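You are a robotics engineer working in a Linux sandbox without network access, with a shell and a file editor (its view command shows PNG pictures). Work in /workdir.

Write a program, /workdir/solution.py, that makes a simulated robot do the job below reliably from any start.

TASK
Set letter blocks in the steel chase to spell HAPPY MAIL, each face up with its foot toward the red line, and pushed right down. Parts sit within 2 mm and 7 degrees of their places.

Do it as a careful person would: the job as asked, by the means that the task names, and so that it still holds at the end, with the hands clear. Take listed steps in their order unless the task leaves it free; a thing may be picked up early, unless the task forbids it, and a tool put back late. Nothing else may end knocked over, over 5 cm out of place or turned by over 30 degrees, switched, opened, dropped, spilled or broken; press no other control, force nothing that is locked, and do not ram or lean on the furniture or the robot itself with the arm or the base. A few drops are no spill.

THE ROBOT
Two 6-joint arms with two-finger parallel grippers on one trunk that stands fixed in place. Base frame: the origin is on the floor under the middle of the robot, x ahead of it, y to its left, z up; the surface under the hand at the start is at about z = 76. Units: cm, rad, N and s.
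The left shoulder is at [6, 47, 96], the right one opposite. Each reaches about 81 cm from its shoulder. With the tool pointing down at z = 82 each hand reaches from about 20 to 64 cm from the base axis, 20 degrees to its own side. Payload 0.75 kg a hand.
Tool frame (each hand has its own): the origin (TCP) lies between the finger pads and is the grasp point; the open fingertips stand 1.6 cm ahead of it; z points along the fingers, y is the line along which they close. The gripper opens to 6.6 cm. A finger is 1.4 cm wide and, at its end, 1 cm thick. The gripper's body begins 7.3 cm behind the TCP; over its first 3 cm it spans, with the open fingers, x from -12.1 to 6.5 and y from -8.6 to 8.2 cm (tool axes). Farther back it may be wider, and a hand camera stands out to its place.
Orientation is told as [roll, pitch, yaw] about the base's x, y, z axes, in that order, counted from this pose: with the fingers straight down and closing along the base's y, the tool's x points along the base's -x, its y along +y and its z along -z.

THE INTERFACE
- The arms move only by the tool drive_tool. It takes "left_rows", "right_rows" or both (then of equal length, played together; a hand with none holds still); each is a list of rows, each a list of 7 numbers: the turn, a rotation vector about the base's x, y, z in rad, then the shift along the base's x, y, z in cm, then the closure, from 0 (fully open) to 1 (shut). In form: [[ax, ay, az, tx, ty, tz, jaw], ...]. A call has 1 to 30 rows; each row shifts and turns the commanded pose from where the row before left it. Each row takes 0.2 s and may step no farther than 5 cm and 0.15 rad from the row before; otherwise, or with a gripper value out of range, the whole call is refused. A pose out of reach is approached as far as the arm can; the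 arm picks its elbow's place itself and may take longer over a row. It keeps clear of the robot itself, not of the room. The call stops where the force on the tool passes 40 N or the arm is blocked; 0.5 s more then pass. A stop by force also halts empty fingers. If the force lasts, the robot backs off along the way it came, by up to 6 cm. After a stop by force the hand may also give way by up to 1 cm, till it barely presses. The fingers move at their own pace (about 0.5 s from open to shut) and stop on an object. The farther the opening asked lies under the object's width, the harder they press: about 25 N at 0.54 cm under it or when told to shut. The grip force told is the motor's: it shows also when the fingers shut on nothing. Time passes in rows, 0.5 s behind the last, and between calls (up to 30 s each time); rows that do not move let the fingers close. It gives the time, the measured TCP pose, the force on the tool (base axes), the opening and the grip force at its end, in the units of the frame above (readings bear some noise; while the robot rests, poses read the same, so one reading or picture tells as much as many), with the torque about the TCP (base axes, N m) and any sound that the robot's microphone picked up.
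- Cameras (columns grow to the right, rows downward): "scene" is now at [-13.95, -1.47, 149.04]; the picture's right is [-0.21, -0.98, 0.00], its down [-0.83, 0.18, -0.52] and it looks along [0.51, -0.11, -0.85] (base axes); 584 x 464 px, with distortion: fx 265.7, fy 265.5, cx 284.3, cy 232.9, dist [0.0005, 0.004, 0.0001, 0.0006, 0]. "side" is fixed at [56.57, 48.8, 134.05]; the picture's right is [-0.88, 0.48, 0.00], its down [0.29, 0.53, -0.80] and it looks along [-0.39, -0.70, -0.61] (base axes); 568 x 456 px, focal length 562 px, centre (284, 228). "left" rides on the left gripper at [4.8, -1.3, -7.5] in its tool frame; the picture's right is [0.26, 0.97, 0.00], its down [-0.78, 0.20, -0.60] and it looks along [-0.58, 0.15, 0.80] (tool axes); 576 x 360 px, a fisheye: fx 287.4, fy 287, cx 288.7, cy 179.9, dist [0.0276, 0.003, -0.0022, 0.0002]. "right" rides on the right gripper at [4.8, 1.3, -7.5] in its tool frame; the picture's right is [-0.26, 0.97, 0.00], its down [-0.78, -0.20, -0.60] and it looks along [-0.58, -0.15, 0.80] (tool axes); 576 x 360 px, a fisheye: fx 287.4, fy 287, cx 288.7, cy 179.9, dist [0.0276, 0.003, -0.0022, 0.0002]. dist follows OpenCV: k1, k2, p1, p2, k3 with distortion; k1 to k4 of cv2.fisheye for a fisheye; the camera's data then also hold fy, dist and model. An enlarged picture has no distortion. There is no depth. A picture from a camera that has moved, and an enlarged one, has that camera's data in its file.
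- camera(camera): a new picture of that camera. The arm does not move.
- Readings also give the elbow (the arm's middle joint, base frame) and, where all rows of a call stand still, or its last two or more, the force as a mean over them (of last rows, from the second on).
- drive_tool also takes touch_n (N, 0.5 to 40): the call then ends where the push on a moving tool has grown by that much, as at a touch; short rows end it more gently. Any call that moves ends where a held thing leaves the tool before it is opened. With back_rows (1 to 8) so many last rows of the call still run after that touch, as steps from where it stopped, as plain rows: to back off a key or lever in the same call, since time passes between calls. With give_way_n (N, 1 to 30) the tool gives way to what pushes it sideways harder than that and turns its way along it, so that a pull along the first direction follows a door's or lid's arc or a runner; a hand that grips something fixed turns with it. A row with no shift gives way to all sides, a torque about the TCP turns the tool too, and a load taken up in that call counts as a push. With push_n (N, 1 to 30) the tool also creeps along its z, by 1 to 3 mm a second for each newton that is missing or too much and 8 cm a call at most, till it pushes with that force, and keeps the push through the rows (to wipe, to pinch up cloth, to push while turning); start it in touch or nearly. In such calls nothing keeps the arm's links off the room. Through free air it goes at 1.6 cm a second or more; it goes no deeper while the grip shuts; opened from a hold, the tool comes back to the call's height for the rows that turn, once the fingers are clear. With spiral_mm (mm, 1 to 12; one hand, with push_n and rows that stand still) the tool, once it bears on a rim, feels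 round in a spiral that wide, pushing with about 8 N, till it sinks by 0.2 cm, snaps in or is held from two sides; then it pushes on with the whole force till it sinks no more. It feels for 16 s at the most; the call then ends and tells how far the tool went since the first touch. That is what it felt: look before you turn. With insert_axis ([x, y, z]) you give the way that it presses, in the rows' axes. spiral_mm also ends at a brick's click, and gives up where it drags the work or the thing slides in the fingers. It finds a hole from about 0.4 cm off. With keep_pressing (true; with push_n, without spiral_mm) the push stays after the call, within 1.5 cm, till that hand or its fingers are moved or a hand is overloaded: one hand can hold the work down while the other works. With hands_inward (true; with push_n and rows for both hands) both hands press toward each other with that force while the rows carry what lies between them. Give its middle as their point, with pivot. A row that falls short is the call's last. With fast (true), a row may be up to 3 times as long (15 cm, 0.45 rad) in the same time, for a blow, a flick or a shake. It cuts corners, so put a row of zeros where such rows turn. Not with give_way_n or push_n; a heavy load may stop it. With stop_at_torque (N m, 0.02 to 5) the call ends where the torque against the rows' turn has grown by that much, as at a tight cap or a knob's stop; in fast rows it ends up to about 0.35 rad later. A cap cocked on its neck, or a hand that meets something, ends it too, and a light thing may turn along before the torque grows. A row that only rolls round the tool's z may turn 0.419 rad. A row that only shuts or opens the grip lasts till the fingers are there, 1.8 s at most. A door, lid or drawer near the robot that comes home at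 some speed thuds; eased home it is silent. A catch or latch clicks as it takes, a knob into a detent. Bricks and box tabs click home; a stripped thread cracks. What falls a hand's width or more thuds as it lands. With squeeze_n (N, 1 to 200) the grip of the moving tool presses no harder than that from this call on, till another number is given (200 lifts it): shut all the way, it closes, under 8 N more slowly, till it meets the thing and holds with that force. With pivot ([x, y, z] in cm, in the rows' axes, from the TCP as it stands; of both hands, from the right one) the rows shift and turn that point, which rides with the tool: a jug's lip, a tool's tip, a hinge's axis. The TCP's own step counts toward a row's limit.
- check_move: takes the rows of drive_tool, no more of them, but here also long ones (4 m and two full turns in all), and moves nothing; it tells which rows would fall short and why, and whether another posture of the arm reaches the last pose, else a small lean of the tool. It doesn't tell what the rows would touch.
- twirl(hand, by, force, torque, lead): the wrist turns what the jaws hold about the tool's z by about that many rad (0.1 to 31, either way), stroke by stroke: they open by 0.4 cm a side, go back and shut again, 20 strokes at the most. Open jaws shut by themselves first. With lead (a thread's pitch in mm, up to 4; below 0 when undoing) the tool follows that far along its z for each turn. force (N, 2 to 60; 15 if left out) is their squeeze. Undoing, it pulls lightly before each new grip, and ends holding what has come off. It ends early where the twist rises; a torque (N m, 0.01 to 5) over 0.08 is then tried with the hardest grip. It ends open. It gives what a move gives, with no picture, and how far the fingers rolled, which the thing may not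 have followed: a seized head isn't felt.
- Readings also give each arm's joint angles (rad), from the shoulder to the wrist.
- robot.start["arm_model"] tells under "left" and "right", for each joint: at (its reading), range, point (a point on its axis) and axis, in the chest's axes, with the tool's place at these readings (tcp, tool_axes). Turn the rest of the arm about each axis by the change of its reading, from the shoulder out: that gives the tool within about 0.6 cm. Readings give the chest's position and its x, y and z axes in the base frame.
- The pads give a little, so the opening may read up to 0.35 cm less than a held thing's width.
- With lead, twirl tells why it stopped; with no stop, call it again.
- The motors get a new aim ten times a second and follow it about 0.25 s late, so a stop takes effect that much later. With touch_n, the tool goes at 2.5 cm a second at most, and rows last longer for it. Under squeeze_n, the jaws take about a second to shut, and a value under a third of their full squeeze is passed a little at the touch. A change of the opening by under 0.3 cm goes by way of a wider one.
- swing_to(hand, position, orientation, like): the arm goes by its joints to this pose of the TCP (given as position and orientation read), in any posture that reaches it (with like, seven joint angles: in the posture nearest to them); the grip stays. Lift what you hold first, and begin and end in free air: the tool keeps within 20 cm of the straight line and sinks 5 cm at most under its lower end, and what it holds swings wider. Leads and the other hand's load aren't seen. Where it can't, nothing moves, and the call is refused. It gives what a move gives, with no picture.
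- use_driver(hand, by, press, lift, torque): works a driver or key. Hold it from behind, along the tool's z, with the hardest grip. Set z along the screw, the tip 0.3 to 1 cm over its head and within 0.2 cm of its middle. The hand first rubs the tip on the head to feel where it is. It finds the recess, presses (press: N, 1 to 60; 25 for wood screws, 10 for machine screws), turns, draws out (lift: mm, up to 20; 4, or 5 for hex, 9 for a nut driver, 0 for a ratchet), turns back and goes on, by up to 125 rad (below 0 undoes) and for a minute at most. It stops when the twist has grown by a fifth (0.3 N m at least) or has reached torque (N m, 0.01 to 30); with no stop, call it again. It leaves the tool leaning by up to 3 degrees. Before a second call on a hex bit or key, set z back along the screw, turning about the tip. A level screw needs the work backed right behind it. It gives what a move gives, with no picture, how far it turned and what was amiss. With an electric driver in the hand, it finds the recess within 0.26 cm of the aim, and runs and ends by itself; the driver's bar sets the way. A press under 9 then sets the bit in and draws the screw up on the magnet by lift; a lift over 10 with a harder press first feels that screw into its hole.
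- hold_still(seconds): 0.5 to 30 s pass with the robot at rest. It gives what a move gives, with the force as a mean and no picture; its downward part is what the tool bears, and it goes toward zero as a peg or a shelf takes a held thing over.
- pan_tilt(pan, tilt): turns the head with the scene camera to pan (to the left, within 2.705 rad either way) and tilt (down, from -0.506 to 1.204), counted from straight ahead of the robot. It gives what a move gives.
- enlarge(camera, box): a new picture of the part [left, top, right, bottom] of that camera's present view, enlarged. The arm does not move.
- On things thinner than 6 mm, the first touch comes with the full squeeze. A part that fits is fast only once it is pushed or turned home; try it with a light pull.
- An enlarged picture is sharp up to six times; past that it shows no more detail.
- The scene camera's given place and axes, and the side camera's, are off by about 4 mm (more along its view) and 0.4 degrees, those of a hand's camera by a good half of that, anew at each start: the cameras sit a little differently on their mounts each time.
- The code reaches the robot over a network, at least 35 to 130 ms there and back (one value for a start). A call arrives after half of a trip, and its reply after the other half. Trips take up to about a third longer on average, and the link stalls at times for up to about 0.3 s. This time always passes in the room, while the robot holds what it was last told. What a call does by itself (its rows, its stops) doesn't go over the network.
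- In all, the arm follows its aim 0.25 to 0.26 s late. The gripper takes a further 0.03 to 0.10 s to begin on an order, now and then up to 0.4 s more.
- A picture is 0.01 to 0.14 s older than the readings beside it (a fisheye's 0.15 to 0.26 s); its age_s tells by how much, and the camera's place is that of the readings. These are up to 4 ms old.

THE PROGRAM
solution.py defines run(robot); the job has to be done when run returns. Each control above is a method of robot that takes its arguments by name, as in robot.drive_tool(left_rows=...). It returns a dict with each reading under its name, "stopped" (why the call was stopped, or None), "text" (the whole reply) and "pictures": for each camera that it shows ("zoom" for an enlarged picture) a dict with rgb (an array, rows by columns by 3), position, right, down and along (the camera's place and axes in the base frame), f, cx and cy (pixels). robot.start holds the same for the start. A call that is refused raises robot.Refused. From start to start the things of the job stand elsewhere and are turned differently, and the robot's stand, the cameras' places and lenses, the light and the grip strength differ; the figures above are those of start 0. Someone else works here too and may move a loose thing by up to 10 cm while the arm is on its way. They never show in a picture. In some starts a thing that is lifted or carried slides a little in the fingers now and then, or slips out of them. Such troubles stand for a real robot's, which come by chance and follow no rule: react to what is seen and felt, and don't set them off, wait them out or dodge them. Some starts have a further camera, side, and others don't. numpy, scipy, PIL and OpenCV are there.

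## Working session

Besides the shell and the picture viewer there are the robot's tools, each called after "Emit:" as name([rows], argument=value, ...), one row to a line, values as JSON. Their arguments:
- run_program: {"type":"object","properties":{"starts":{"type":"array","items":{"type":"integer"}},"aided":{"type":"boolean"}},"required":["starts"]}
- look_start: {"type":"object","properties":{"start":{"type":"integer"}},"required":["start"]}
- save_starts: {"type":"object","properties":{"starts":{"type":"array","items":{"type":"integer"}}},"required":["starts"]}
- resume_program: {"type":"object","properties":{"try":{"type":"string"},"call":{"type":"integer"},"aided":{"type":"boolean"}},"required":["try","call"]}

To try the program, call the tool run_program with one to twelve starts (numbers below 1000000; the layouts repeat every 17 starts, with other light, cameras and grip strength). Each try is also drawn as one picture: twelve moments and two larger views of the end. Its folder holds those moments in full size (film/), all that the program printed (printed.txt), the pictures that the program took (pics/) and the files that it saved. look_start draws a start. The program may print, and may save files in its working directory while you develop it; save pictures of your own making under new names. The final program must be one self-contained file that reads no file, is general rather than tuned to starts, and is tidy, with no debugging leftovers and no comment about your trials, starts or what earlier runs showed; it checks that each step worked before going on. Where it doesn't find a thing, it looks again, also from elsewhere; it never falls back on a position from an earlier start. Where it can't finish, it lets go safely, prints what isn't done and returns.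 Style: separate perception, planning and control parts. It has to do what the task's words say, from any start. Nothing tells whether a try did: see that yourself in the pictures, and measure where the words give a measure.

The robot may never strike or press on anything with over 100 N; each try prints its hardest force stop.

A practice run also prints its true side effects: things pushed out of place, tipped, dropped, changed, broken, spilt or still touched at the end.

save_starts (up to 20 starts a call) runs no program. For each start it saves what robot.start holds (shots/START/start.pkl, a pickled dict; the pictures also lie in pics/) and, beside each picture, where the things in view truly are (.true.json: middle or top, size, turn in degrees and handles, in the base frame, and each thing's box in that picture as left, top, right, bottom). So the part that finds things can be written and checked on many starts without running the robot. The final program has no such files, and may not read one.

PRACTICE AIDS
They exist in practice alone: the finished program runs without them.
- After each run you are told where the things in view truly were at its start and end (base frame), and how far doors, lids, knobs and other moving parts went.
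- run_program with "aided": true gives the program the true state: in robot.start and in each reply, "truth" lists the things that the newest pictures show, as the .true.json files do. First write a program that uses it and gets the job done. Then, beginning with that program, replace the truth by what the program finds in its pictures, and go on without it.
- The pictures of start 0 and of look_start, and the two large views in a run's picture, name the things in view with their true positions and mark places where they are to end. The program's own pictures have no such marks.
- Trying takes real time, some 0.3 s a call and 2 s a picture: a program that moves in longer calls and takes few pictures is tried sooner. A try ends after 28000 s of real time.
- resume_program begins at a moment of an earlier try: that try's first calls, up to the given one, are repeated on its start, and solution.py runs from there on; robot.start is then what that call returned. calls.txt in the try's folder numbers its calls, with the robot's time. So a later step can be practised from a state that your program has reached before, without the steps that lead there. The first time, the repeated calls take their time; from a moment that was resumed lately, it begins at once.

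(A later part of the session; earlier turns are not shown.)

```bash
cd /workdir; cat src/c_vision.py src/d_survey.py
```

```text
# ======================================================================
# Perception: fitting known shapes to pictures
# ======================================================================

# The change of colour across an edge, from its left to its right.
DARK_TO_LIGHT = np.array([0.5, 0.4, 0.1])
INK_TO_WOOD = np.array([0.9, 0.1, -0.5])
RED_TO_GREY = np.array([-0.5, 0.6, 0.3])
ANY_CHANGE = np.zeros(3)


def sample(image, pixels):
    flat = pixels.reshape(-1, pixels.shape[-2], 2).astype(np.float32)
    values = cv2.remap(image, flat, None, cv2.INTER_LINEAR, borderMode=cv2.BORDER_CONSTANT)
    return values.reshape(pixels.shape[:-1] + image.shape[2:])


def redness(rgb):
    red, green, blue = np.moveaxis(rgb, -1, 0)
    return np.maximum(red - 2 * green + blue, 0) / (red + green + blue + 20)


def warmth(rgb):
    return (rgb[..., 0] - rgb[..., 2]) / (rgb.sum(-1) + 20)


def brightness(rgb):
    return np.log(rgb @ DARK_TO_LIGHT.astype(np.float32) + 10)


def grid(xs, ys):
    return np.stack([*np.meshgrid(xs, ys), np.zeros((len(ys), len(xs)))], -1)


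def box_corners(xs, ys, zs):
    return np.array(list(itertools.product(xs, ys, zs)), float)


def rectangle(x, y, half_x, half_y):
    return np.array([(-1, -1), (1, -1), (1, 1), (-1, 1)]) * [half_x, half_y] + [x, y]


def along_lines(lines, spacing, margin=0.0):
    """Evenly spaced points on (start, end) lines, and the lines' directions there."""
    points, tangents = [], []
    for start, end in np.array(lines, float):
        length = np.linalg.norm(end - start)
        count = max(1, round((length - 2 * margin) / spacing))
        ways = margin + (np.arange(count) + 0.5) / count * (length - 2 * margin)
        points.append(start + np.outer(ways / length, end - start))
        tangents.append(np.tile((end - start) / length, (count, 1)))
    return np.vstack(points), np.vstack(tangents)


def along_outlines(loops, spacing, margin=0.0):
    loops = [np.c_[corners, np.zeros(len(corners))] for corners in loops]
    return along_lines([line for loop in loops for line in zip(loop, np.roll(loop, -1, 0))], spacing, margin)


def joined_edges(*groups):
    """Joins (points, tangents, colour change) groups into three arrays."""
    return (np.vstack([g[0] for g in groups]), np.vstack([g[1] for g in groups]),
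            np.vstack([np.tile(g[2], (len(g[0]), 1)) for g in groups]))


class View:
    """A picture and its camera. Points are given in the camera's axes."""

    def __init__(self, picture):
        axes = np.transpose([picture["right"], picture["down"], picture["along"]])
        self.pose = frame(picture["position"], turn_of(axes))
        self.focal = np.array([picture["f"], picture.get("fy", picture["f"])])
        self.centre = np.array([picture["cx"], picture["cy"]])
        self.fisheye = picture["dist"] if picture.get("model") == "fisheye" else None
        self.rgb = picture["rgb"].astype(np.float32)
        self.clear = np.zeros(self.rgb.shape[:2], np.float32)
        self.clear[3:-3, 3:-3] = 1

    def project(self, points):
        side, depth = points[..., :2], np.maximum(points[..., 2:], 0.05)
        if self.fisheye is None:
            return side / depth * self.focal + self.centre
        angle = np.arctan2(np.linalg.norm(side, axis=-1, keepdims=True), depth)
        radius = angle * np.polyval([*self.fisheye[::-1], 1], angle ** 2)
        return unit(side) * radius * self.focal + self.centre

    def cover(self, corners):
        """Marks what lies behind a convex body as hidden."""
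        corners = ((corners[:, None] + corners) / 2).reshape(-1, 3)
        hull = cv2.convexHull(np.clip(self.project(corners), -2e4, 2e4).astype(np.int32))
        cv2.fillConvexPoly(self.clear, hull, 0)
        cv2.polylines(self.clear, [hull], True, 0, 5)

    def colours(self, points):
        """The colours at the points, and whether each is in plain sight."""
        pixels = self.project(points)
        return sample(self.rgb, pixels), sample(self.clear, pixels) > 0.99


class Lettering:
    """Dark letters on a plane, from (outline, x, y) items."""

    def __init__(self, items):
        self.loops = []
        for outline, x, y in items:
            for number, text in enumerate(outline.split("|")):
                loop = np.array(text.split(), np.float32).reshape(-1, 2) / 100
                anticlockwise = cv2.contourArea(loop, oriented=True) > 0
                self.loops.append((loop if anticlockwise == (number == 0) else loop[::-1]) + [x, y])
        self.outline, self.tangents = along_outlines(self.loops, 0.07, 0.04)

    def ink(self, points):
        """The share of letter, from 0 to 1, at points of the plane."""
        drawing = np.zeros((1000, 1000), np.float32)
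        cv2.fillPoly(drawing, [np.int32(np.round(loop * 100 + 500)) for loop in self.loops], 1)
        return sample(cv2.GaussianBlur(drawing, (0, 0), 5), points[..., :2] * 100 + 500)


class LetterShape(Lettering):
    """A letter block."""

    SLACK, LEAST_MATCH = 0.1, 0.65
    FACE = grid(*[np.linspace(-0.86, 0.86, 17)] * 2).reshape(-1, 3) - RELIEF / 2 * Z

    def __init__(self, letter):
        super().__init__([(LETTER_OUTLINES[letter], 0, 0)])
        self.bare = 1 - self.ink(self.FACE)

    def patterns(self, eye):
        return [(warmth, self.FACE, self.bare)]

    def edges(self, eye):
        wall_seen = ((eye - self.outline) * np.cross(self.tangents, Z)).sum(1) > 0
        letter = self.outline - RELIEF * np.outer(wall_seen, Z)
        return joined_edges((letter, self.tangents, INK_TO_WOOD), (*self.silhouette(eye), ANY_CHANGE))

    @staticmethod
    def silhouette(eye):
        middle = -(BLOCK_HEIGHT + RELIEF) / 2 * Z
        core = np.array([BLOCK_HALF, BLOCK_HALF, (BLOCK_HEIGHT - RELIEF) / 2]) - BLOCK_ROUNDING
        points, tangents = [], []
        for one, two in itertools.combinations([X, Y, Z, -X, -Y, -Z], 2):
            tangent, centre = np.cross(one, two), middle + (one + two) * core
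            if tangent.any() and ((eye - centre) @ one) * ((eye - centre) @ two) < 0:
                outward = unit(np.cross(tangent, eye - centre))
                centre = centre + BLOCK_ROUNDING * outward * np.sign(outward @ (one + two))
                points.append(centre + np.outer(np.linspace(-0.8, 0.8, 11), tangent))
                tangents.append(np.tile(tangent, (11, 1)))
        return np.vstack(points), np.vstack(tangents)


class ChaseShape:
    """The chase with its pockets, its red line and its print."""

    SLACK, LEAST_MATCH = 0.35, 0.35

    def __init__(self):
        pockets = [rectangle(x, POCKET_Y, POCKET_HALF, POCKET_HALF) for x in POCKET_X.values()]
        self.walls, self.tangents = along_outlines(pockets, 0.15, 0.12)
        self.outward = np.cross(self.tangents, Z)
        self.line = along_outlines([rectangle(0, LINE_Y, *LINE_HALF)], 0.2)
        self.line_ends = along_lines([[(end * LINE_HALF[0], LINE_Y - end * 0.03, 0),
                                       (end * LINE_HALF[0], LINE_Y + end * 0.03, 0)] for end in (-1, 1)], 0.01)
        self.rim = along_outlines([rectangle(0, 0, *CHASE_HALF)], 0.3, 0.2)
        self.print = Lettering([(PRINT_OUTLINES[letter], x, PRINT_Y) for letter, x in PRINT_X])
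        self.strip = grid(np.arange(-13.25, 13.3, 0.5), LINE_Y + np.array([-0.4, 0, 0.4])).reshape(-1, 3)

    @staticmethod
    def inset(points):
        """How far points lie inside the nearest pocket."""
        along = np.abs(points[..., :1] - list(POCKET_X.values())).min(-1)
        return POCKET_HALF - np.maximum(along, np.abs(points[..., 1] - POCKET_Y))

    def hollow(self, points):
        """The share of pocket, from 0 to 1, at points of the top."""
        return np.clip(0.5 + self.inset(points) / 0.4, 0, 1)

    @staticmethod
    def red(points):
        return np.exp(-((points[..., 1] - LINE_Y) / 0.2) ** 2) * (np.abs(points[..., 0]) < LINE_HALF[0])

    def patterns(self, eye):
        inside, outside = (self.walls[::3] + way * self.outward[::3] for way in (-0.2, 0.18))
        signs = np.repeat([-1.0, 1.0], len(inside))
        return [(brightness, np.vstack([inside - 0.1 * Z, outside]), signs), (redness, self.strip, self.red(self.strip))]

    def edges(self, eye):
        slant = ((eye - self.walls) * self.outward).sum(1) / eye[2]
        mouths, floors = self.walls + CHAMFER * self.outward, self.walls - POCKET_DEPTH * Z
        brinks = np.where((slant[:, None] > 0) & (slant[:, None] < 1), self.walls - CHAMFER * Z, mouths)
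        floor_seen = (slant < -0.05) & (self.inset(floors + (eye - floors) * POCKET_DEPTH / eye[2]) > 0.04)
        return joined_edges((brinks, self.tangents, DARK_TO_LIGHT),
                            (floors[floor_seen], self.tangents[floor_seen], -DARK_TO_LIGHT),
                            (self.print.outline, self.print.tangents, DARK_TO_LIGHT),
                            (*self.line, RED_TO_GREY), (*self.line_ends, RED_TO_GREY), (*self.rim, ANY_CHANGE))


class FingersShape:
    """The two fingers at an opening, in the tool's frame."""

    def __init__(self, opening):
        self.opening = opening
        points, tangents = along_lines(FINGER_EDGES, 0.15)
        self.points = np.vstack([self.placed(points, side) for side in (-1, 1)])
        self.tangents = np.vstack([tangents * [side, 1, side] for side in (-1, 1)])

    def placed(self, points, side):
        return (np.array(points) + self.opening / 2 * Y) * [1, side, 1]

    def bodies(self):
        return [self.placed(part, side) for part in (FINGER_BLADE, FINGER_KNUCKLE) for side in (-1, 1)]

    def edges(self, eye):
        return joined_edges((self.points, self.tangents, DARK_TO_LIGHT))

    def patterns(self, eye):
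        across = 0.15 * unit(np.cross(self.tangents, eye - self.points))
        signs = np.repeat([1.0, -1.0], len(across))
        return [(brightness, np.vstack([self.points + across, self.points - across]), signs)]


LETTERS = {letter: LetterShape(letter) for letter in LETTER_OUTLINES}
CHASE = ChaseShape()


def correlation(seen, expected, weights):
    """Weighted correlation along the last axis; low where little is in sight."""
    total = weights.sum(-1, keepdims=True) + 1e-6
    seen = seen - (seen * weights).sum(-1, keepdims=True) / total
    expected = expected - (expected * weights).sum(-1, keepdims=True) / total
    norm = np.sqrt((weights * seen ** 2).sum(-1) * (weights * expected ** 2).sum(-1)) + 1e-6
    return (weights * seen * expected).sum(-1) / norm * np.minimum(total[..., 0] / 40, 1)


def search(view, patterns, prior, spread, draws=1500):
    """The pose, drawn from around the prior, at which the patterns match best, and that match."""
    rng = np.random.default_rng(0)
    values, vectors = np.linalg.eigh(spread)
    root = vectors * np.sqrt(np.maximum(values, 0))
    pixels_per_cm = view.focal[0] / np.linalg.norm(prior[:3, 3])
    best = np.zeros((1, 6))
    for width, blur in ((1.0, 0.14), (0.4, 0.11), (0.16, 0.08), (0.06, 0.06)):
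        tried = np.repeat(best, draws // len(best), 0)
        tried = np.vstack([best, tried + width * rng.normal(size=tried.shape)])
        steps = tried @ root.T
        turns = (prior[:3, :3] @ Rotation.from_rotvec(steps[:, 3:]).as_matrix()).astype(np.float32)
        origins = carry(prior, steps[:, None, :3]).astype(np.float32)
        match = 0
        for feature, points, expected in patterns:
            image = gaussian_filter(feature(view.rgb), blur * pixels_per_cm)
            pixels = view.project(points.astype(np.float32) @ turns.transpose(0, 2, 1) + origins)
            match = match + correlation(sample(image, pixels), expected, sample(view.clear, pixels)) / len(patterns)
        order = np.argsort(0.002 * (tried ** 2).sum(1) - match)
        best, draws = tried[order[:max(2, int(30 * width))]], min(draws, 900)
    return nudged(prior, root @ best[0]), float(match[order[0]])


def find_edges(view, pixels, along, changes, radius):
    """The clearest edges near each pixel: how far to its right they lie, and how well they show (0 to 1)."""
    offsets = np.arange(-radius - 1, radius + 1.1, 0.25)
    lines = pixels[:, None] + offsets[:, None] * along[:, None, ::-1] * [-1, 1]
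    smooth = cv2.GaussianBlur(view.rgb, (0, 0), 0.6)
    profile = sum(sample(smooth, lines + shift * along[:, None]) for shift in (-2, -1, 0, 1, 2)) / 5
    slope = profile[:, 6:] - profile[:, :-6]
    unsigned = np.linalg.norm(slope, axis=-1) * 0.6 + np.abs(slope[..., 0] - slope[..., 2])
    response = np.where(changes.any(1)[:, None], (slope * changes[:, None]).sum(-1), unsigned)
    strength = np.maximum(response[:, 1:-1] - 2, 0) * (sample(view.clear, lines[:, 4:-4]) > 0.99)
    strength *= (response[:, 1:-1] >= response[:, :-2]) & (response[:, 1:-1] > response[:, 2:])
    peaks = np.argsort(-strength, 1)[:, :2 + int(radius / 4)]
    strength = np.take_along_axis(strength, peaks, 1)
    return offsets[4:-4][peaks], strength / (strength + 10)


@dataclass
class Sighting:
    """A thing's pose in the camera's axes, how firmly the picture fixes it, and the share of its edges found."""
    pose: np.ndarray
    information: np.ndarray
    support: float


def fit(view, shape, prior, spread, pose, slack=0.15):
    """Lays the shape's edges on the picture's, from many first guesses within about the slack of the pose."""
    rng = np.random.default_rng(0)
    stiffness = np.linalg.inv(spread + 1e-7 * np.eye(6))
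    distance = min(np.linalg.norm(pose[:3, 3]), 14.0)
    for radius, tries in ((max(4, round(slack * view.focal[0] / distance)), 80), (3, 8), (2, 1)):
        points, tangents, changes = shape.edges(inverse(pose)[:3, 3])
        pixels = view.project(carry(pose, points))
        shown = sample(view.clear, pixels) > 0.99
        if shown.sum() < 12:
            return Sighting(pose, np.zeros((6, 6)), 0.0)
        points, tangents, changes, pixels = points[shown], tangents[shown], changes[shown], pixels[shown]
        along = unit(view.project(carry(pose, points + 0.01 * tangents)) - pixels)
        offsets, quality = find_edges(view, pixels, along, changes, radius)
        moved = np.stack([view.project(carry(nudged(pose, 1e-4 * axis), points)) - pixels for axis in np.eye(6)], 1)
        slopes = (moved * along[:, None, ::-1] * [-1, 1]).sum(-1) / 1e-4
        leeway = np.linalg.inv(stiffness + slopes.T @ slopes / len(slopes) / (0.35 * radius) ** 2)
        steps = rng.normal(size=(tries, 6)) @ np.linalg.cholesky(leeway).T
        steps[0] = 0
        off_prior = step_to(prior, pose)
        for blur in np.geomspace(min(2.5, radius / 2), 0.7, 10):
            matches = quality * np.exp(-0.5 * ((offsets - (steps @ slopes.T)[..., None]) / blur) ** 2)
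            totals = matches.sum(-1) + 0.25
            information = (slopes.T * (1 - 0.25 / totals)[:, None]) @ slopes / (2 * blur ** 2)
            pulls = ((matches * offsets).sum(-1) / totals) @ slopes / (2 * blur ** 2) - stiffness @ off_prior
            steps = np.linalg.solve(information + stiffness, pulls[..., None])[..., 0]
        best = np.argmax(np.log(totals).sum(1) - ((steps + off_prior) @ stiffness * (steps + off_prior)).sum(1))
        pose = nudged(pose, steps[best])
    found = matches[best].sum(-1)[changes.any(1)] > 0.1
    return Sighting(pose, information[best], found.sum() / max(len(found), 25))


def recognise(view, shape, prior, spread):
    """A sighting of the shape near the prior, or None where it doesn't show."""
    wide = np.trace(spread[:3, :3]) > 1
    guess, match = search(view, shape.patterns(inverse(prior)[:3, 3]), prior, spread, 4000 if wide else 900)
    sighting = fit(view, shape, prior, spread, guess, shape.SLACK)
    return sighting if match > shape.LEAST_MATCH and sighting.support > 0.5 else None


def variances(shift, turn, pivot=(0, 0, 0)):
    """The spread of a pose that may be shifted, and turned about a point, by about so much."""
    lever = np.eye(6)
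    lever[:3, 3:] = np.cross(pivot, np.eye(3)).T
    return lever @ np.diag(np.r_[np.broadcast_to(shift, 3), np.broadcast_to(turn, 3)] ** 2) @ lever.T


# ======================================================================
# Perception: the table as the head's camera shows it
# ======================================================================

@dataclass
class Scene:
    chase: np.ndarray
    tray: np.ndarray
    loose: list
    placed: dict

    def floor(self, point):
        """The height of what a block at this point stands on."""
        if self.tray is not None and within(self.tray, TRAY_HALF, point):
            return TABLE_Z + TRAY_FLOOR
        return TABLE_Z + CHASE_HEIGHT * within(self.chase, CHASE_HALF, point)

    def recall(self, earlier):
        """Takes over from an earlier scene which way round the blocks that haven't moved stand."""
        known = [block for block in earlier.loose + list(earlier.placed.values()) if block.foot_known]
        for block, old in itertools.product(self.loose + list(self.placed.values()), known):
            turn = wrap(heading(block.pose) - heading(old.pose))
            if (not block.foot_known and block.letter == old.letter and abs(np.sin(turn)) < 0.3
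                    and within(old.pose, (0.6, 0.6), block.pose[:3, 3])):
                block.pose = block.pose @ frame(turn=np.pi * (abs(turn) > 2) * Z)
                block.foot_known = True


def within(pose, half, point):
    return bool((np.abs(carry(inverse(pose), point)[:2]) < half).all())


def zoom_boxes(view, count=3):
    """Overlapping parts of a picture that together cover the work area."""
    corners = box_corners(WORK_AREA[:2], WORK_AREA[2:], [TABLE_Z + BLOCK_HEIGHT])
    pixels = view.project(carry(inverse(view.pose), corners))
    (left, top), (right, bottom) = np.maximum(pixels.min(0), 0), np.minimum(pixels.max(0), view.rgb.shape[1::-1])
    width = (right - left) / (count - 0.3)
    return [[int(x), int(top), int(x + width), int(bottom)] for x in np.linspace(left, right - width, count)]


class Plan:
    """The work area redrawn from straight above, true to scale at one height."""

    STEP = 0.08

    def __init__(self, views, height):
        self.height = height
        self.origin = np.array(WORK_AREA[::2])
        points = grid(np.arange(*WORK_AREA[:2], self.STEP), np.arange(*WORK_AREA[2:], self.STEP)) + height * Z
        self.rgb = np.full(points.shape, 100, np.float32)
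        for view in views:
            colours, shown = view.colours(carry(inverse(view.pose), points))
            self.rgb[shown] = colours[shown]

    def read(self, image, points):
        return sample(image, (points[..., :2] - self.origin) / self.STEP)

    def find_plate(self, half, drawings):
        """The pose at which (feature, drawing) pairs of a large flat thing match best, and that match."""
        centre, reach, yaws = np.mean(np.reshape(WORK_AREA, (2, 2)), 1), 32.0, np.radians(np.arange(-180, 180, 3))
        for step in (0.3, 0.1):
            images = [gaussian_filter(feature(self.rgb), 0.7 * step / self.STEP) for feature, _ in drawings]
            own = grid(*[step * np.arange(-round(h / step), round(h / step) + 1) for h in half])
            templates = [cv2.GaussianBlur(draw(own).astype(np.float32), (0, 0), 0.7) for _, draw in drawings]
            field = grid(*[step * np.arange(-round((h + reach) / step), round((h + reach) / step) + 1) for h in half])
            best = (-1, None)
            for yaw in yaws:
                points = carry(frame((*centre, self.height), yaw * Z), field)
                match = np.mean([steady_match(self.read(image, points), template)
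                                 for image, template in zip(images, templates)], 0)
                row, column = np.unravel_index(match.argmax(), match.shape)
                if match.max() > best[0]:
                    best = (match.max(), frame(points[row + len(own) // 2, column + own.shape[1] // 2], yaw * Z))
            centre, reach, yaws = best[1][:2, 3], 0.8, heading(best[1]) + np.radians(np.arange(-3, 3.1, 0.25))
        return best[1], best[0]

    def ink_spots(self):
        """Places where something dark and narrow lies on wood."""
        light = gaussian_filter(self.rgb @ DARK_TO_LIGHT.astype(np.float32), 0.7)
        closed = cv2.morphologyEx(light, cv2.MORPH_CLOSE, np.ones((11, 11)))
        ink = gaussian_filter(np.maximum(1 - light / (closed + 5) - 0.25, 0), 0.5 / self.STEP)
        wood = gaussian_filter(warmth(self.rgb), 0.5 / self.STEP)
        rows, columns = np.nonzero((ink == cv2.dilate(ink, np.ones((15, 15)))) & (ink > 0.045) & (wood > 0.02))
        return np.c_[columns, rows] * self.STEP + self.origin

    def find_letters(self):
        """The letters that face up, as (match, letter, pose), the surest first."""
        image, wood = gaussian_filter(brightness(self.rgb), 0.5), warmth(self.rgb)
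        face = LetterShape.FACE
        drawings = np.array([shape.bare for shape in LETTERS.values()])
        drawings = unit(drawings - drawings.mean(1, keepdims=True))
        found = []
        for spot in self.ink_spots():
            yaws = np.radians(np.arange(0, 360, 10))
            for shifts in (np.linspace(-0.72, 0.72, 13), np.linspace(-0.12, 0.12, 7)):
                tried = box_corners(spot[0] + shifts, spot[1] + shifts, yaws)
                points = (tried[:, 0] + 1j * tried[:, 1])[:, None] + np.outer(np.exp(1j * tried[:, 2]), face @ [1, 1j, 0])
                seen = self.read(image, np.stack([points.real, points.imag], -1))
                match = unit(seen - seen.mean(1, keepdims=True)) @ drawings.T
                best, letter = np.unravel_index(match.argmax(), match.shape)
                spot, yaws = tried[best, :2], tried[best, 2] + np.radians(np.arange(-8, 9, 2))
            pose = frame((*spot, self.height), tried[best, 2] * Z)
            name = list(LETTERS)[letter]
            contrast = np.polyfit(LETTERS[name].bare, seen[best], 1)[0]
            bare = self.read(wood, carry(pose, face))[drawings[letter] > 0]
            if match.max() > 0.8 and contrast > 0.68 and np.median(bare) > 0.05:
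                found.append((match.max(), name, pose))
        return sorted(found, key=lambda item: -item[0])


def steady_match(image, template):
    """Correlation with a template at each place; low where the image is nearly even."""
    match = cv2.matchTemplate(image, template, cv2.TM_CCOEFF_NORMED)
    product = cv2.matchTemplate(image, template, cv2.TM_CCOEFF) / template.size / template.std()
    return np.where(product > 0.003, match, 0)


def read_scene(views):
    """The chase, the tray and the blocks in the head camera's pictures; None without the chase."""
    chase, match = Plan(views, TABLE_Z + CHASE_HEIGHT).find_plate(
        (CHASE_HALF[0], 1.9), [(brightness, lambda points: -CHASE.hollow(points)), (redness, CHASE.red)])
    if match < 0.4:
        return None
    tray, match = Plan(views, TABLE_Z + TRAY_FLOOR).find_plate(
        np.add(TRAY_HALF, 1.5), [(warmth, lambda points: (np.abs(points[..., :2]) < TRAY_HALF).all(-1))])
    scene = Scene(chase, tray if match > 0.5 else None, [], {})
    eye = views[0].pose[:3, 3]
    blocks = []
    for _, letter, pose in Plan(views, TABLE_Z + TRAY_FLOOR + BLOCK_HEIGHT).find_letters():
        if all(np.linalg.norm(pose[:2, 3] - b.pose[:2, 3]) > 1.7 for b in blocks):
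            blocks.append(Block(letter, pose, foot_known=letter not in "HI"))
    for block in blocks:
        slots = [slot for slot in POCKET_X if within(chase @ seat(slot), (0.5, 0.5), block.pose[:3, 3])]
        if slots:
            scene.placed[slots[0]] = block
        else:
            ray = block.pose[:3, 3] - eye
            block.pose[:3, 3] = eye + ray * (scene.floor(block.pose[:3, 3]) + BLOCK_HEIGHT - eye[2]) / ray[2]
            scene.loose.append(block)
    return scene
```

```bash
cd /workdir; cat src/e_handeye.py src/f_planning.py
```

```text
# ======================================================================
# Perception: what a hand's camera shows
# ======================================================================

class HandEye:
    """Where a hand truly is, learnt from how known things look from it.

    The errors of the readings are six joint offsets, the sag of two joints, a shift of the
    whole arm, and a small rest that changes as the hand moves.
    """

    REST = variances(0.1, 0.006)

    def __init__(self, chain, start, side):
        reading = tool_reading(start, side)
        self.chain = chain
        self.told_mount = inverse(View(start["pictures"][side]).pose) @ reading
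        self.mount = self.told_mount
        self.last_reading = reading
        self.errors = np.zeros(17)
        self.spread = np.diag(np.r_[[0.035] * 6, [3e-4] * 2, [0.9, 0.9, 0.5], np.sqrt(np.diag(self.REST))] ** 2)
        self.narrow(self.slopes(reading, self.true_pose(reading)), np.linalg.inv(variances(1.2, 0.07)), 0)

    def true_pose(self, reading, errors=None):
        errors = self.errors if errors is None else errors
        q = self.chain.solve(reading)
        elbow, wrist = self.chain.reach(q)
        sag = [0, errors[6] * wrist, errors[7] * (wrist - elbow), 0, 0, 0]
        change = inverse(self.chain.pose(q)) @ self.chain.pose(q + errors[:6] + sag)
        return nudged(frame(errors[8:11]) @ reading @ change, errors[11:])

    def reading_for(self, pose, rounds=4):
        reading = pose
        for _ in range(rounds):
            reading = pose @ inverse(self.true_pose(reading)) @ reading
        return reading

    def slopes(self, reading, pose):
        """How the pose of a thing, as seen from the hand, changes with each error."""
        seen = inverse(self.true_pose(reading)) @ pose
        return np.transpose([step_to(seen, inverse(self.true_pose(reading, self.errors + change)) @ pose) / 1e-5
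                             for change in 1e-5 * np.eye(len(self.errors))])

    def narrow(self, slopes, information, other_spread):
        spread = slopes @ self.spread @ slopes.T + other_spread
        weight = np.linalg.solve(information @ spread + np.eye(6), information)
        self.spread = self.spread - self.spread @ slopes.T @ weight @ slopes @ self.spread
        self.spread = (self.spread + self.spread.T) / 2

    def loosen(self, shift):
        """Allows for the things having been measured anew."""
        self.spread[8:10, 8:10] += shift ** 2 * np.eye(2)

    def follow(self, reading):
        """Lets the rest fade with the way that the hand has gone."""
        step = step_to(self.last_reading, reading)
        kept = np.exp(-np.linalg.norm(step[:3]) / 15 - np.linalg.norm(step[3:]))
        fading = np.r_[np.ones(11), np.full(6, kept)]
        self.errors, self.spread = self.errors * fading, self.spread * np.outer(fading, fading)
        self.spread[11:, 11:] += (1 - kept ** 2) * self.REST
        self.last_reading = reading

    def find_fingers(self, view, opening):
        """Measures how the camera sits on the hand; False where the fingers don't show well."""
        fingers, spread = FingersShape(opening), variances(0.3, 0)
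        guess, _ = search(view, fingers.patterns(inverse(self.told_mount)[:3, 3]), self.told_mount, spread)
        sighting = fit(view, fingers, self.told_mount, spread, guess, 0.1)
        if sighting.support > 0.6:
            self.mount = sighting.pose
        return sighting.support > 0.6

    def in_camera(self, view, pose):
        return self.mount @ inverse(self.true_pose(view.pose @ self.told_mount)) @ pose

    def cover_blocks(self, view, blocks):
        for block in blocks:
            corners = carry(self.in_camera(view, block.pose), BLOCK_CORNERS * 1.03)
            if corners[:, 2].min() > 1:
                view.cover(corners)

    def sight(self, view, shape, pose, doubt, bias):
        """Learns from a thing believed to be within the doubt of the pose; gives its pose, or None if not seen."""
        reading = view.pose @ self.told_mount
        self.follow(reading)
        prior, slopes = self.in_camera(view, pose), self.slopes(reading, pose)
        spread = slopes @ self.spread @ slopes.T + doubt + bias
        sighting = recognise(view, shape, prior, spread)
        if sighting is None:
            return None
        surprise = np.linalg.solve(spread, step_to(prior, sighting.pose))
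        self.errors = self.errors + self.spread @ slopes.T @ surprise
        self.narrow(slopes, sighting.information, doubt + bias)
        return nudged(pose, doubt @ surprise)

    def sight_chase(self, view, chase):
        below = inverse(self.in_camera(view, chase)) @ self.mount
        bias = variances((0.01, 0.01, 0.03), (0.025, 0.008, 0.002), below[:3, 3] * [1, 1, 0])
        return self.sight(view, CHASE, chase, np.zeros((6, 6)), bias) is not None

    def sight_block(self, view, block, doubt=variances((0.15, 0.15, 0.02), (0, 0, 0.04))):
        bias = variances((0.01, 0.01, 0.06), (0.02, 0.02, 0.003))
        pose = self.sight(view, LETTERS[block.letter], block.pose, doubt, bias)
        if pose is not None:
            block.pose = pose
        return pose is not None

    def measure_hold(self, view, letter, hold):
        """The tool's pose in the frame of the block that it holds, or None; the block is then marked as hiding."""
        along_y = abs(hold[1, 1]) > 0.7
        order = slice(None) if along_y else [1, 0, 2]
        spread = variances(np.array([0.25, 0.06, 0.2])[order], np.array([0.025, 0.12, 0.025])[order], -0.5 * Z)
        sighting = recognise(view, LETTERS[letter], self.mount @ inverse(hold), spread)
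        if sighting is None:
            return None
        view.cover(carry(sighting.pose, BLOCK_CORNERS * 1.03))
        return inverse(sighting.pose) @ self.mount

    def faces_foot(self, view, block):
        """Whether the block's foot, which bears a small letter, lies where it is believed to; None if not seen."""
        pose = self.in_camera(view, block.pose)
        side = np.sign(inverse(pose)[1, 3])
        wall = grid(*[np.linspace(-0.65, 0.65, 27)] * 2)[..., [0, 2, 1]] + [0, side * BLOCK_HALF, -1.15]
        colours, shown = view.colours(carry(pose, wall))
        if shown.mean() < 0.9:
            return None
        dark, light = np.percentile(colours[shown] @ DARK_TO_LIGHT, [4, 70])
        return (dark < 0.68 * light) == (side < 0)


# ======================================================================
# Planning
# ======================================================================

LEANS = np.radians([0, -7, 7, -14, 14, -22, 22])
FINGER_HALF_WIDTH, FINGER_THICKNESS = 0.9, 0.9
RELAY_COST = 3.5


@dataclass
class Grip:
    """A way to hold a block. At an even quarter the fingers lie on its head and its foot."""
    quarter: int
    lean: float
    depth: float = 1.05
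    opening: float = 3.0

    @property
    def hold(self):
        """The tool's pose in the block's frame."""
        tips = frame((0.5 * abs(np.sin(self.lean)) - self.depth) * Z, self.quarter * np.pi / 2 * Z)
        return tips @ FINGERS_DOWN @ frame(turn=self.lean * Y) @ frame((-FINGERTIP_X, 0, -FINGERTIP_Z))

    def room(self, pose, points):
        """The least level distance from the open fingers, at a block with that pose, to the points."""
        local = np.abs(carry(inverse(pose @ frame(turn=self.quarter * np.pi / 2 * Z)), points)[:, :2])
        finger = np.array([FINGER_HALF_WIDTH + abs(self.lean), FINGER_THICKNESS / 2])
        outside = np.abs(local - [0, (self.opening + FINGER_THICKNESS) / 2]) - finger
        return np.min(np.linalg.norm(np.maximum(outside, 0), axis=1) + np.minimum(outside.max(1), 0), initial=9.0)


@dataclass
class Transfer:
    """One block taken by one hand to a pocket or, with no slot, to the chase's margin."""
    cost: float
    side: str
    block: Block
    grip: Grip
    goal: np.ndarray
    slot: int = None


def outline_points(pose, half):
    return carry(pose, along_outlines([rectangle(0, 0, *half)], 0.2)[0])


class Planner:
    """Chooses blocks, hands and grips for a scene."""

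    def __init__(self, scene, eyes):
        self.scene, self.eyes = scene, eyes

    def strain(self, side, pose):
        """What it costs a hand to be at a pose; infinite out of reach."""
        chain = self.eyes[side].chain
        if chain.stretch(pose) > 0.99:
            return np.inf
        reading = self.eyes[side].reading_for(pose, rounds=1)
        q, stretch = chain.solve(reading), chain.stretch(reading)
        if stretch > 0.965 or (q < chain.limits[:, 0] + 0.15).any() or (q > chain.limits[:, 1] - 0.15).any():
            return np.inf
        return max(0, stretch - 0.9) ** 2 * 400

    def others(self, block):
        """Points on the outlines of all the other blocks."""
        blocks = [b for b in self.scene.loose + list(self.scene.placed.values()) if b is not block]
        return np.vstack([np.zeros((0, 3))] + [outline_points(b.pose, (BLOCK_HALF, BLOCK_HALF)) for b in blocks])

    def grips(self, block, quarters):
        """The ways to take a block up, as (cost, side, grip)."""
        scene, others = self.scene, self.others(block)
        ledges = [outline_points(scene.chase, CHASE_HALF)]
        if scene.tray is not None:
            ledges.append(outline_points(scene.tray, TRAY_HALF))
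        for quarter, lean in itertools.product(quarters, LEANS):
            grip = Grip(quarter, lean)
            if grip.room(block.pose, others) < 0.3:
                grip.opening = 2.6
            if grip.room(block.pose, np.vstack(ledges)) < 0.5:
                grip.depth = min(grip.depth, block.pose[2, 3] - (TABLE_Z + CHASE_HEIGHT + 0.15))
            crowding = max(0, 0.3 - grip.room(block.pose, others))
            cost = 12 * lean ** 2 + (3.0 - grip.opening) + 60 * crowding ** 2
            for side in self.eyes:
                strain = self.strain(side, raised(block.pose @ grip.hold, 1.5))
                if strain < np.inf:
                    yield cost + strain, side, grip

    def best(self, block, grips, goal, slot=None):
        """The cheapest of the grips that also reaches the goal, or None."""
        transfers = []
        for cost, side, grip in grips:
            cost += self.strain(side, raised(goal @ grip.hold, 1.5))
            if slot is not None and slot + np.sign(grip.hold[0, 0]) in self.scene.placed:
                cost += 2
            transfers.append(Transfer(cost, side, block, grip, goal, slot))
        return min((t for t in transfers if t.cost < np.inf), key=lambda t: t.cost, default=None)

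    def direct(self, block, slot):
        return self.best(block, self.grips(block, (0, 2)), self.scene.chase @ seat(slot), slot)

    def relay(self, block, slot):
        """A transfer to the chase's margin, from where the block can go on to the slot; its cost is that of both."""
        grips, others = list(self.grips(block, range(4))), self.others(block)
        rest = Planner(replace(self.scene, loose=[b for b in self.scene.loose if b is not block]), self.eyes)
        transfers = []
        for place, quarter in itertools.product(range(len(TEXT)), range(4)):
            goal = self.scene.chase @ stand(place, quarter)
            if np.min(np.linalg.norm((others - goal[:3, 3])[:, :2], axis=1), initial=9.0) < 1.3:
                continue
            first = self.best(block, [option for option in grips if option[2].room(goal, others) > 0.25], goal)
            second = first and rest.direct(Block(block.letter, goal), slot)
            if second:
                transfers.append(replace(first, cost=first.cost + second.cost + RELAY_COST))
        return min(transfers, key=lambda t: t.cost, default=None)

    def next_transfer(self):
        """What to move next, from left to right as far as possible; None where nothing can be."""
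        empty = [slot for slot in POCKET_X if slot not in self.scene.placed]
        for slot in empty:
            slots = [slot] + [s for s in empty if TEXT[s] == TEXT[slot] and s != slot]
            blocks = [b for b in self.scene.loose if b.letter == TEXT[slot]]
            if not blocks:
                continue
            options = {(block, s): self.direct(block, s) for block in blocks for s in slots}
            block = min(itertools.permutations(blocks), key=lambda order: sum(
                options[pair].cost if options[pair] else 10 for pair in zip(order, slots)))[0]
            transfer = options[block, slot]
            if transfer is None or transfer.cost > RELAY_COST:
                transfer = min(filter(None, [transfer, self.relay(block, slot)]), key=lambda t: t.cost, default=None)
            if transfer:
                return transfer
        return None

    def foot_lookouts(self, block):
        """Hands and tool poses from which the block's head or foot can be seen, the best first."""
        lookouts = []
        for side, quarter, lean in itertools.product(self.eyes, range(4), LEANS):
            tool = raised(Grip(quarter, lean).hold, 4.0)
            aside = (tool @ inverse(self.eyes[side].mount))[1, 3]
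            pose = block.pose @ frame((np.sign(aside) * 7.0 - aside) * Y) @ tool
            lookouts.append((self.strain(side, pose) + 12 * lean ** 2 + 0.5 * (quarter % 2 == 0), side, pose))
        return [(side, pose) for cost, side, pose in sorted(lookouts, key=lambda item: item[0]) if cost < np.inf]
```

```bash
cd /workdir; cat src/g_control.py src/h_job.py
```

```text
# ======================================================================
# Control: one arm
# ======================================================================

class Setback(Exception):
    """A step did not work as meant."""


class Arm:
    """Moves a hand to true poses, making up for the friction and the sag of its joints."""

    # How far a joint's aim has to lie from it while it moves back or forth; the shoulder's lag grows with the reach.
    BACK_LAG = np.array([-2.3, -3.0, -13.5, -3.5, -4.0, -3.0]) / 1000
    FORTH_LAG = np.array([2.3, -4.0, 2.0, 3.5, 4.0, 3.0]) / 1000
    BACK_LAG_PER_CM = np.array([0, -0.85, 0, 0, 0, 0]) / 1000
    LEAST_MOVE = np.array([0.4, 0.5, 0.8, 1.5, 1.5, 3.0]) / 1000
    LENS_BOX = [170, 0, 410, 200]

    def __init__(self, robot, side):
        self.robot, self.side = robot, side
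        self.chain = Chain(robot.start, side)
        self.eye = HandEye(self.chain, robot.start, side)
        self.rest = frame((32, 45 * np.sign(self.chain.shoulder[1]), 104)) @ FINGERS_DOWN
        self.trim = np.zeros((2, 6))
        self.aim, self.jaw = None, 0.0
        self.note(robot.start)

    def note(self, reply):
        self.reading, self.opening = tool_reading(reply, self.side), reply[self.side + "_opening"]
        return reply

    @property
    def pose(self):
        return self.eye.true_pose(self.reading)

    def swing(self, reading):
        """Goes through free air to a pose as read, which also makes the aim known."""
        angles = Rotation.from_matrix((reading @ FINGERS_DOWN)[:3, :3]).as_euler("xyz")
        reply = self.note(self.robot.swing_to(hand=self.side, position=reading[:3, 3].tolist(),
                                              orientation=angles.tolist(),
                                              like=self.chain.as_told(self.chain.solve(reading)).tolist()))
        self.aim = None if reply["stopped"] else reading

    def play(self, steps):
        """Plays turn-and-shift steps of any length."""
        rows = []
        for step in steps:
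            parts = int(max(np.linalg.norm(step[:3]) / 0.145, np.linalg.norm(step[3:]) / 4.8)) + 1
            rows += [[*(np.array(step) / parts).tolist(), self.jaw]] * parts
        for first in range(0, len(rows), 30):
            reply = self.note(self.robot.drive_tool(**{self.side + "_rows": rows[first:first + 30]}))
            if reply["stopped"]:
                self.aim = None
                raise Setback(f"the {self.side} hand was stopped: {reply['stopped']}")

    def lag(self, q, ways):
        """The lead that joints need to move back (-1) or forth (1), or to stay where they are (0)."""
        back = self.BACK_LAG + self.BACK_LAG_PER_CM * self.chain.reach(q)[1] + self.trim[0]
        forth = self.FORTH_LAG + self.trim[1]
        return (forth + back) / 2 + ways * (forth - back) / 2

    def drive(self, goal, pace=2.5, free=True):
        """Goes straight to a pose as read, about pace cm a row; in free air it learns from what it misses."""
        start, end = self.chain.solve(self.reading), self.chain.solve(goal)
        shift = goal[:3, 3] - self.reading[:3, 3]
        count = int(max(np.linalg.norm(shift) / pace, np.abs(end - start).max() / 0.11)) + 1
        path = [start]
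        for share in (1 - np.cos(np.linspace(0, np.pi, count + 1)[1:])) / 2:
            reading = self.chain.pose(start + share * (end - start))
            reading[:3, 3] = self.reading[:3, 3] + share * shift
            path.append(self.chain.solve(reading))
        ways = np.sign(np.diff(path, axis=0)) * (np.ptp(path, axis=0) > self.LEAST_MOVE)
        aims = [self.aim] + [self.chain.pose(q + self.lag(q, way)) for q, way in zip(path[1:], ways)]
        self.aim = aims[-1]
        self.play([np.r_[turn_of(new @ inverse(old)), (new - old)[:3, 3]] for old, new in zip(aims, aims[1:])])
        if free:
            missed = np.clip(end - self.chain.solve(self.reading), -0.006, 0.006)
            self.trim += 0.12 * missed * [ways[-1] < 0, ways[-1] > 0]

    def go(self, pose, pace=2.5, free=True):
        goal = self.eye.reading_for(pose)
        if self.chain.stretch(goal) > 0.992:
            raise Setback(f"a pose is out of the {self.side} hand's reach")
        self.drive(goal, pace, free)

    def settle(self, pose, tolerance):
        """Corrects the hand until it is over the pose to within the tolerance; gives the level distance left."""
        for _ in range(8):
            now = self.pose
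            off = pose[:3, 3] - now[:3, 3]
            turned = np.linalg.norm(step_to(now, pose)[3:]) > 0.012
            if np.linalg.norm(off[:2]) < tolerance and abs(off[2]) < 0.12 and not turned:
                break
            goal = (pose if turned else now).copy()
            goal[:3, 3] = pose[:3, 3] - off[2] * Z * (abs(off[2]) < 0.08)
            self.go(goal)
        return np.linalg.norm((pose - self.pose)[:2, 3])

    def rise(self, height):
        """Goes straight up until the tool is at least at that height."""
        if self.aim is None:
            self.play([[0, 0, 0, 0, 0, 1.2]] * 4)
            self.swing(raised(self.reading, 1.0))
        if self.aim is None:
            raise Setback(f"the {self.side} hand is not free")
        if self.pose[2, 3] < height - 0.3:
            self.go(raised(self.pose, height - self.pose[2, 3]), pace=1.2)

    def travel(self, pose, height):
        """Goes to a pose by a way on which the tool stays at least at that height."""
        self.rise(height)
        self.go(raised(pose, max(0, height - pose[2, 3])))
        if pose[2, 3] < height:
            self.go(pose, pace=1.0)

    def park(self):
        if np.linalg.norm((self.reading - self.rest)[:3, 3]) > 3 or self.aim is None:
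            if self.reading[2, 3] < 92:
                self.rise(94)
            self.swing(self.rest)

    def set_opening(self, opening):
        self.jaw = 1 - opening / FULL_OPENING
        self.play([np.zeros(6)] * 2)

    def holds_block(self):
        return self.jaw == 1 and 1.55 < self.opening < 2.25

    def look(self, enlarged=True):
        """What the hand's camera sees, with the fingers marked as hiding."""
        if enlarged:
            view = View(self.robot.enlarge(camera=self.side, box=self.LENS_BOX)["pictures"]["zoom"])
        else:
            view = View(self.robot.camera(camera=self.side)["pictures"][self.side])
        for body in FingersShape(max(self.opening, 2 * BLOCK_HALF * self.holds_block())).bodies():
            view.cover(carry(self.eye.mount, body))
        return view


# ======================================================================
# Control: the job
# ======================================================================

TRAVEL_Z = TABLE_Z + TRAY_FLOOR + BLOCK_HEIGHT + 4.5
MOST_ROUNDS, MOST_TRANSFERS = 4, 40


class Job:
    def __init__(self, robot):
        self.robot = robot
        self.arms = {side: Arm(robot, side) for side in ("left", "right")}
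        self.eyes = {side: arm.eye for side, arm in self.arms.items()}
        self.calibrated = set()
        self.scene = None
        self.transfers = 0

    def missing(self):
        placed = self.scene.placed if self.scene else {}
        return [slot for slot in POCKET_X if slot not in placed or not self.sits_right(slot)]

    def sits_right(self, slot):
        block = self.scene.placed[slot]
        return block.letter == TEXT[slot] and abs(wrap(heading(block.pose) - heading(self.scene.chase))) < 0.3

    def run(self):
        for _ in range(MOST_ROUNDS):
            try:
                self.survey()
                if not self.missing():
                    return
                self.work()
            except (Setback, self.robot.Refused) as setback:
                print("Looking again:", setback)

    def survey(self):
        """Clears the view and reads the table anew."""
        for arm in self.arms.values():
            arm.park()
        self.robot.pan_tilt(pan=0, tilt=0.98)
        wide = View(self.robot.camera(camera="scene")["pictures"]["scene"])
        scene = read_scene([View(self.robot.enlarge(camera="scene", box=box)["pictures"]["zoom"])
                            for box in zoom_boxes(wide)])
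        if scene is None:
            raise Setback("the chase was not found")
        if self.scene:
            scene.recall(self.scene)
        for eye in self.eyes.values():
            eye.loosen(0.1)
        self.scene = scene

    def work(self):
        while self.missing() and self.transfers < MOST_TRANSFERS:
            transfer = Planner(self.scene, self.eyes).next_transfer()
            if transfer is None:
                raise Setback("no block can be taken to its pocket")
            if not transfer.block.foot_known:
                self.find_foot(transfer.block)
            elif transfer.side not in self.calibrated:
                self.take_up(transfer.side)
            else:
                self.transfers += 1
                self.carry_out(transfer)

    def take_up(self, side):
        """The arm, with the other one out of its way and its errors known."""
        for other, arm in self.arms.items():
            if other != side:
                arm.park()
        if side not in self.calibrated:
            self.calibrate(self.arms[side])
            self.calibrated.add(side)
        return self.arms[side]

    def calibrate(self, arm):
        """Finds the fingers in the hand's camera, and then the hand from two looks at the chase."""
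        start = self.robot.start
        if not arm.eye.find_fingers(View(start["pictures"][arm.side]), start[arm.side + "_opening"]):
            raise Setback(f"the {arm.side} fingers were not found")
        toward = np.sign(arm.chain.shoulder[1] - self.scene.chase[1, 3])
        spot = self.scene.chase[:3, 3] + [0, 4 * toward, 0]
        spot[1] = toward * max(toward * spot[1], 0)
        arm.set_opening(FULL_OPENING)
        for height, yaw, enlarged in ((11, 0, False), (8, -0.6 * toward, False), (7, -1.2 * toward, True)):
            arm.travel(frame(spot + height * Z, yaw * Z) @ FINGERS_DOWN, TRAVEL_Z)
            self.find_chase(arm, arm.look(enlarged))

    def find_chase(self, arm, view, held=None):
        blocks = self.scene.loose + list(self.scene.placed.values())
        arm.eye.cover_blocks(view, [block for block in blocks if block is not held])
        if not arm.eye.sight_chase(view, self.scene.chase):
            raise Setback("the chase is not where it was")

    def find_foot(self, block):
        """Looks at a side of a block whose letter reads the same upside down."""
        for side, pose in Planner(self.scene, self.eyes).foot_lookouts(block)[:4]:
            arm = self.take_up(side)
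            arm.travel(pose, TRAVEL_Z)
            arm.set_opening(FULL_OPENING)
            view = arm.look(enlarged=True)
            if not arm.eye.sight_block(view, block):
                raise Setback(f"{block.letter} is not where it was")
            as_believed = arm.eye.faces_foot(view, block)
            if as_believed is not None:
                block.pose = block.pose @ frame(turn=np.pi * (not as_believed) * Z)
                block.foot_known = True
                return
        raise Setback(f"the foot of {block.letter} was not seen")

    def carry_out(self, transfer):
        arm, block = self.take_up(transfer.side), transfer.block
        try:
            self.pick(arm, block, transfer.grip)
            self.place(arm, transfer)
        except (Setback, self.robot.Refused):
            self.let_go(arm, block, transfer.grip)
            raise
        block.pose = transfer.goal
        if transfer.slot is not None:
            self.scene.loose.remove(block)
            self.scene.placed[transfer.slot] = block
        self.check_placed(arm, transfer)

    def pick(self, arm, block, grip):
        arm.travel(raised(block.pose @ grip.hold, 3.2), TRAVEL_Z)
        arm.set_opening(grip.opening)
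        for _ in range(3):
            if not arm.eye.sight_block(arm.look(), block):
                raise Setback(f"{block.letter} is not where it was")
            hover = raised(block.pose @ grip.hold, 3.2)
            if np.linalg.norm((hover - arm.pose)[:3, 3]) < 0.5:
                break
            arm.go(hover)
        arm.go(raised(block.pose @ grip.hold, 1.6), pace=0.8)
        arm.settle(raised(block.pose @ grip.hold, 1.6), 0.07)
        arm.go(block.pose @ grip.hold, pace=0.5, free=False)
        if (arm.pose - block.pose @ grip.hold)[2, 3] > 0.3:
            raise Setback(f"the fingers did not get down beside {block.letter}")
        arm.set_opening(0)
        if not arm.holds_block():
            raise Setback(f"{block.letter} is not between the fingers")

    def place(self, arm, transfer):
        block, goal, hold = transfer.block, transfer.goal, transfer.grip.hold
        sunk = 0 if transfer.slot is None else POCKET_DEPTH
        arm.travel(raised(goal, sunk + 2.0) @ hold, TRAVEL_Z + 0.3)
        for _ in range(4):
            hold = self.check_hold(arm, block, hold)
            arm.go(raised(goal, sunk + 0.7) @ hold, pace=0.6)
            arm.settle(raised(goal, sunk + 0.7) @ hold, 0.1)
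            hold = self.check_hold(arm, block, hold)
            arm.settle(raised(goal, sunk + 0.5) @ hold, 0.035)
            arm.go(raised(goal, -0.4 * sunk - 0.25) @ hold, pace=0.3, free=False)
            if (arm.pose @ inverse(hold) - goal)[2, 3] < 0.45:
                arm.go(arm.pose, free=False)
                arm.set_opening(transfer.grip.opening)
                return
            arm.go(raised(goal, sunk + 1.5) @ hold, pace=0.6)
        raise Setback(f"{block.letter} did not go down")

    def check_hold(self, arm, block, hold):
        """Measures the held block and the chase in one picture; gives the tool's pose in the block's frame."""
        view = arm.look()
        hold = arm.eye.measure_hold(view, block.letter, hold) if arm.holds_block() else None
        if hold is None:
            raise Setback(f"{block.letter} is not in the fingers as it was")
        self.find_chase(arm, view, block)
        return hold

    def check_placed(self, arm, transfer):
        arm.go(raised(arm.pose, 2.5), pace=0.6)
        view = arm.look()
        seen = Block(transfer.block.letter, transfer.goal)
        if not arm.eye.sight_block(view, seen, variances((0.03, 0.03, 0.3), 0.02)):
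            raise Setback(f"{seen.letter} is not where it was put")

    def let_go(self, arm, block, grip):
        """Frees the hand, putting a block that it still holds back where it came from."""
        if arm.holds_block():
            arm.travel(raised(block.pose @ grip.hold, 0.8), TRAVEL_Z + 0.3)
            arm.go(block.pose @ grip.hold, pace=0.4, free=False)
        arm.set_opening(grip.opening)
        arm.rise(TRAVEL_Z)


def run(robot):
    job = Job(robot)
    job.run()
    for arm in job.arms.values():
        arm.park()
    missing = job.missing()
    print("Not set: " + ", ".join(f"{TEXT[slot]} in place {slot + 1}" for slot in missing) if missing else "Done.")
```

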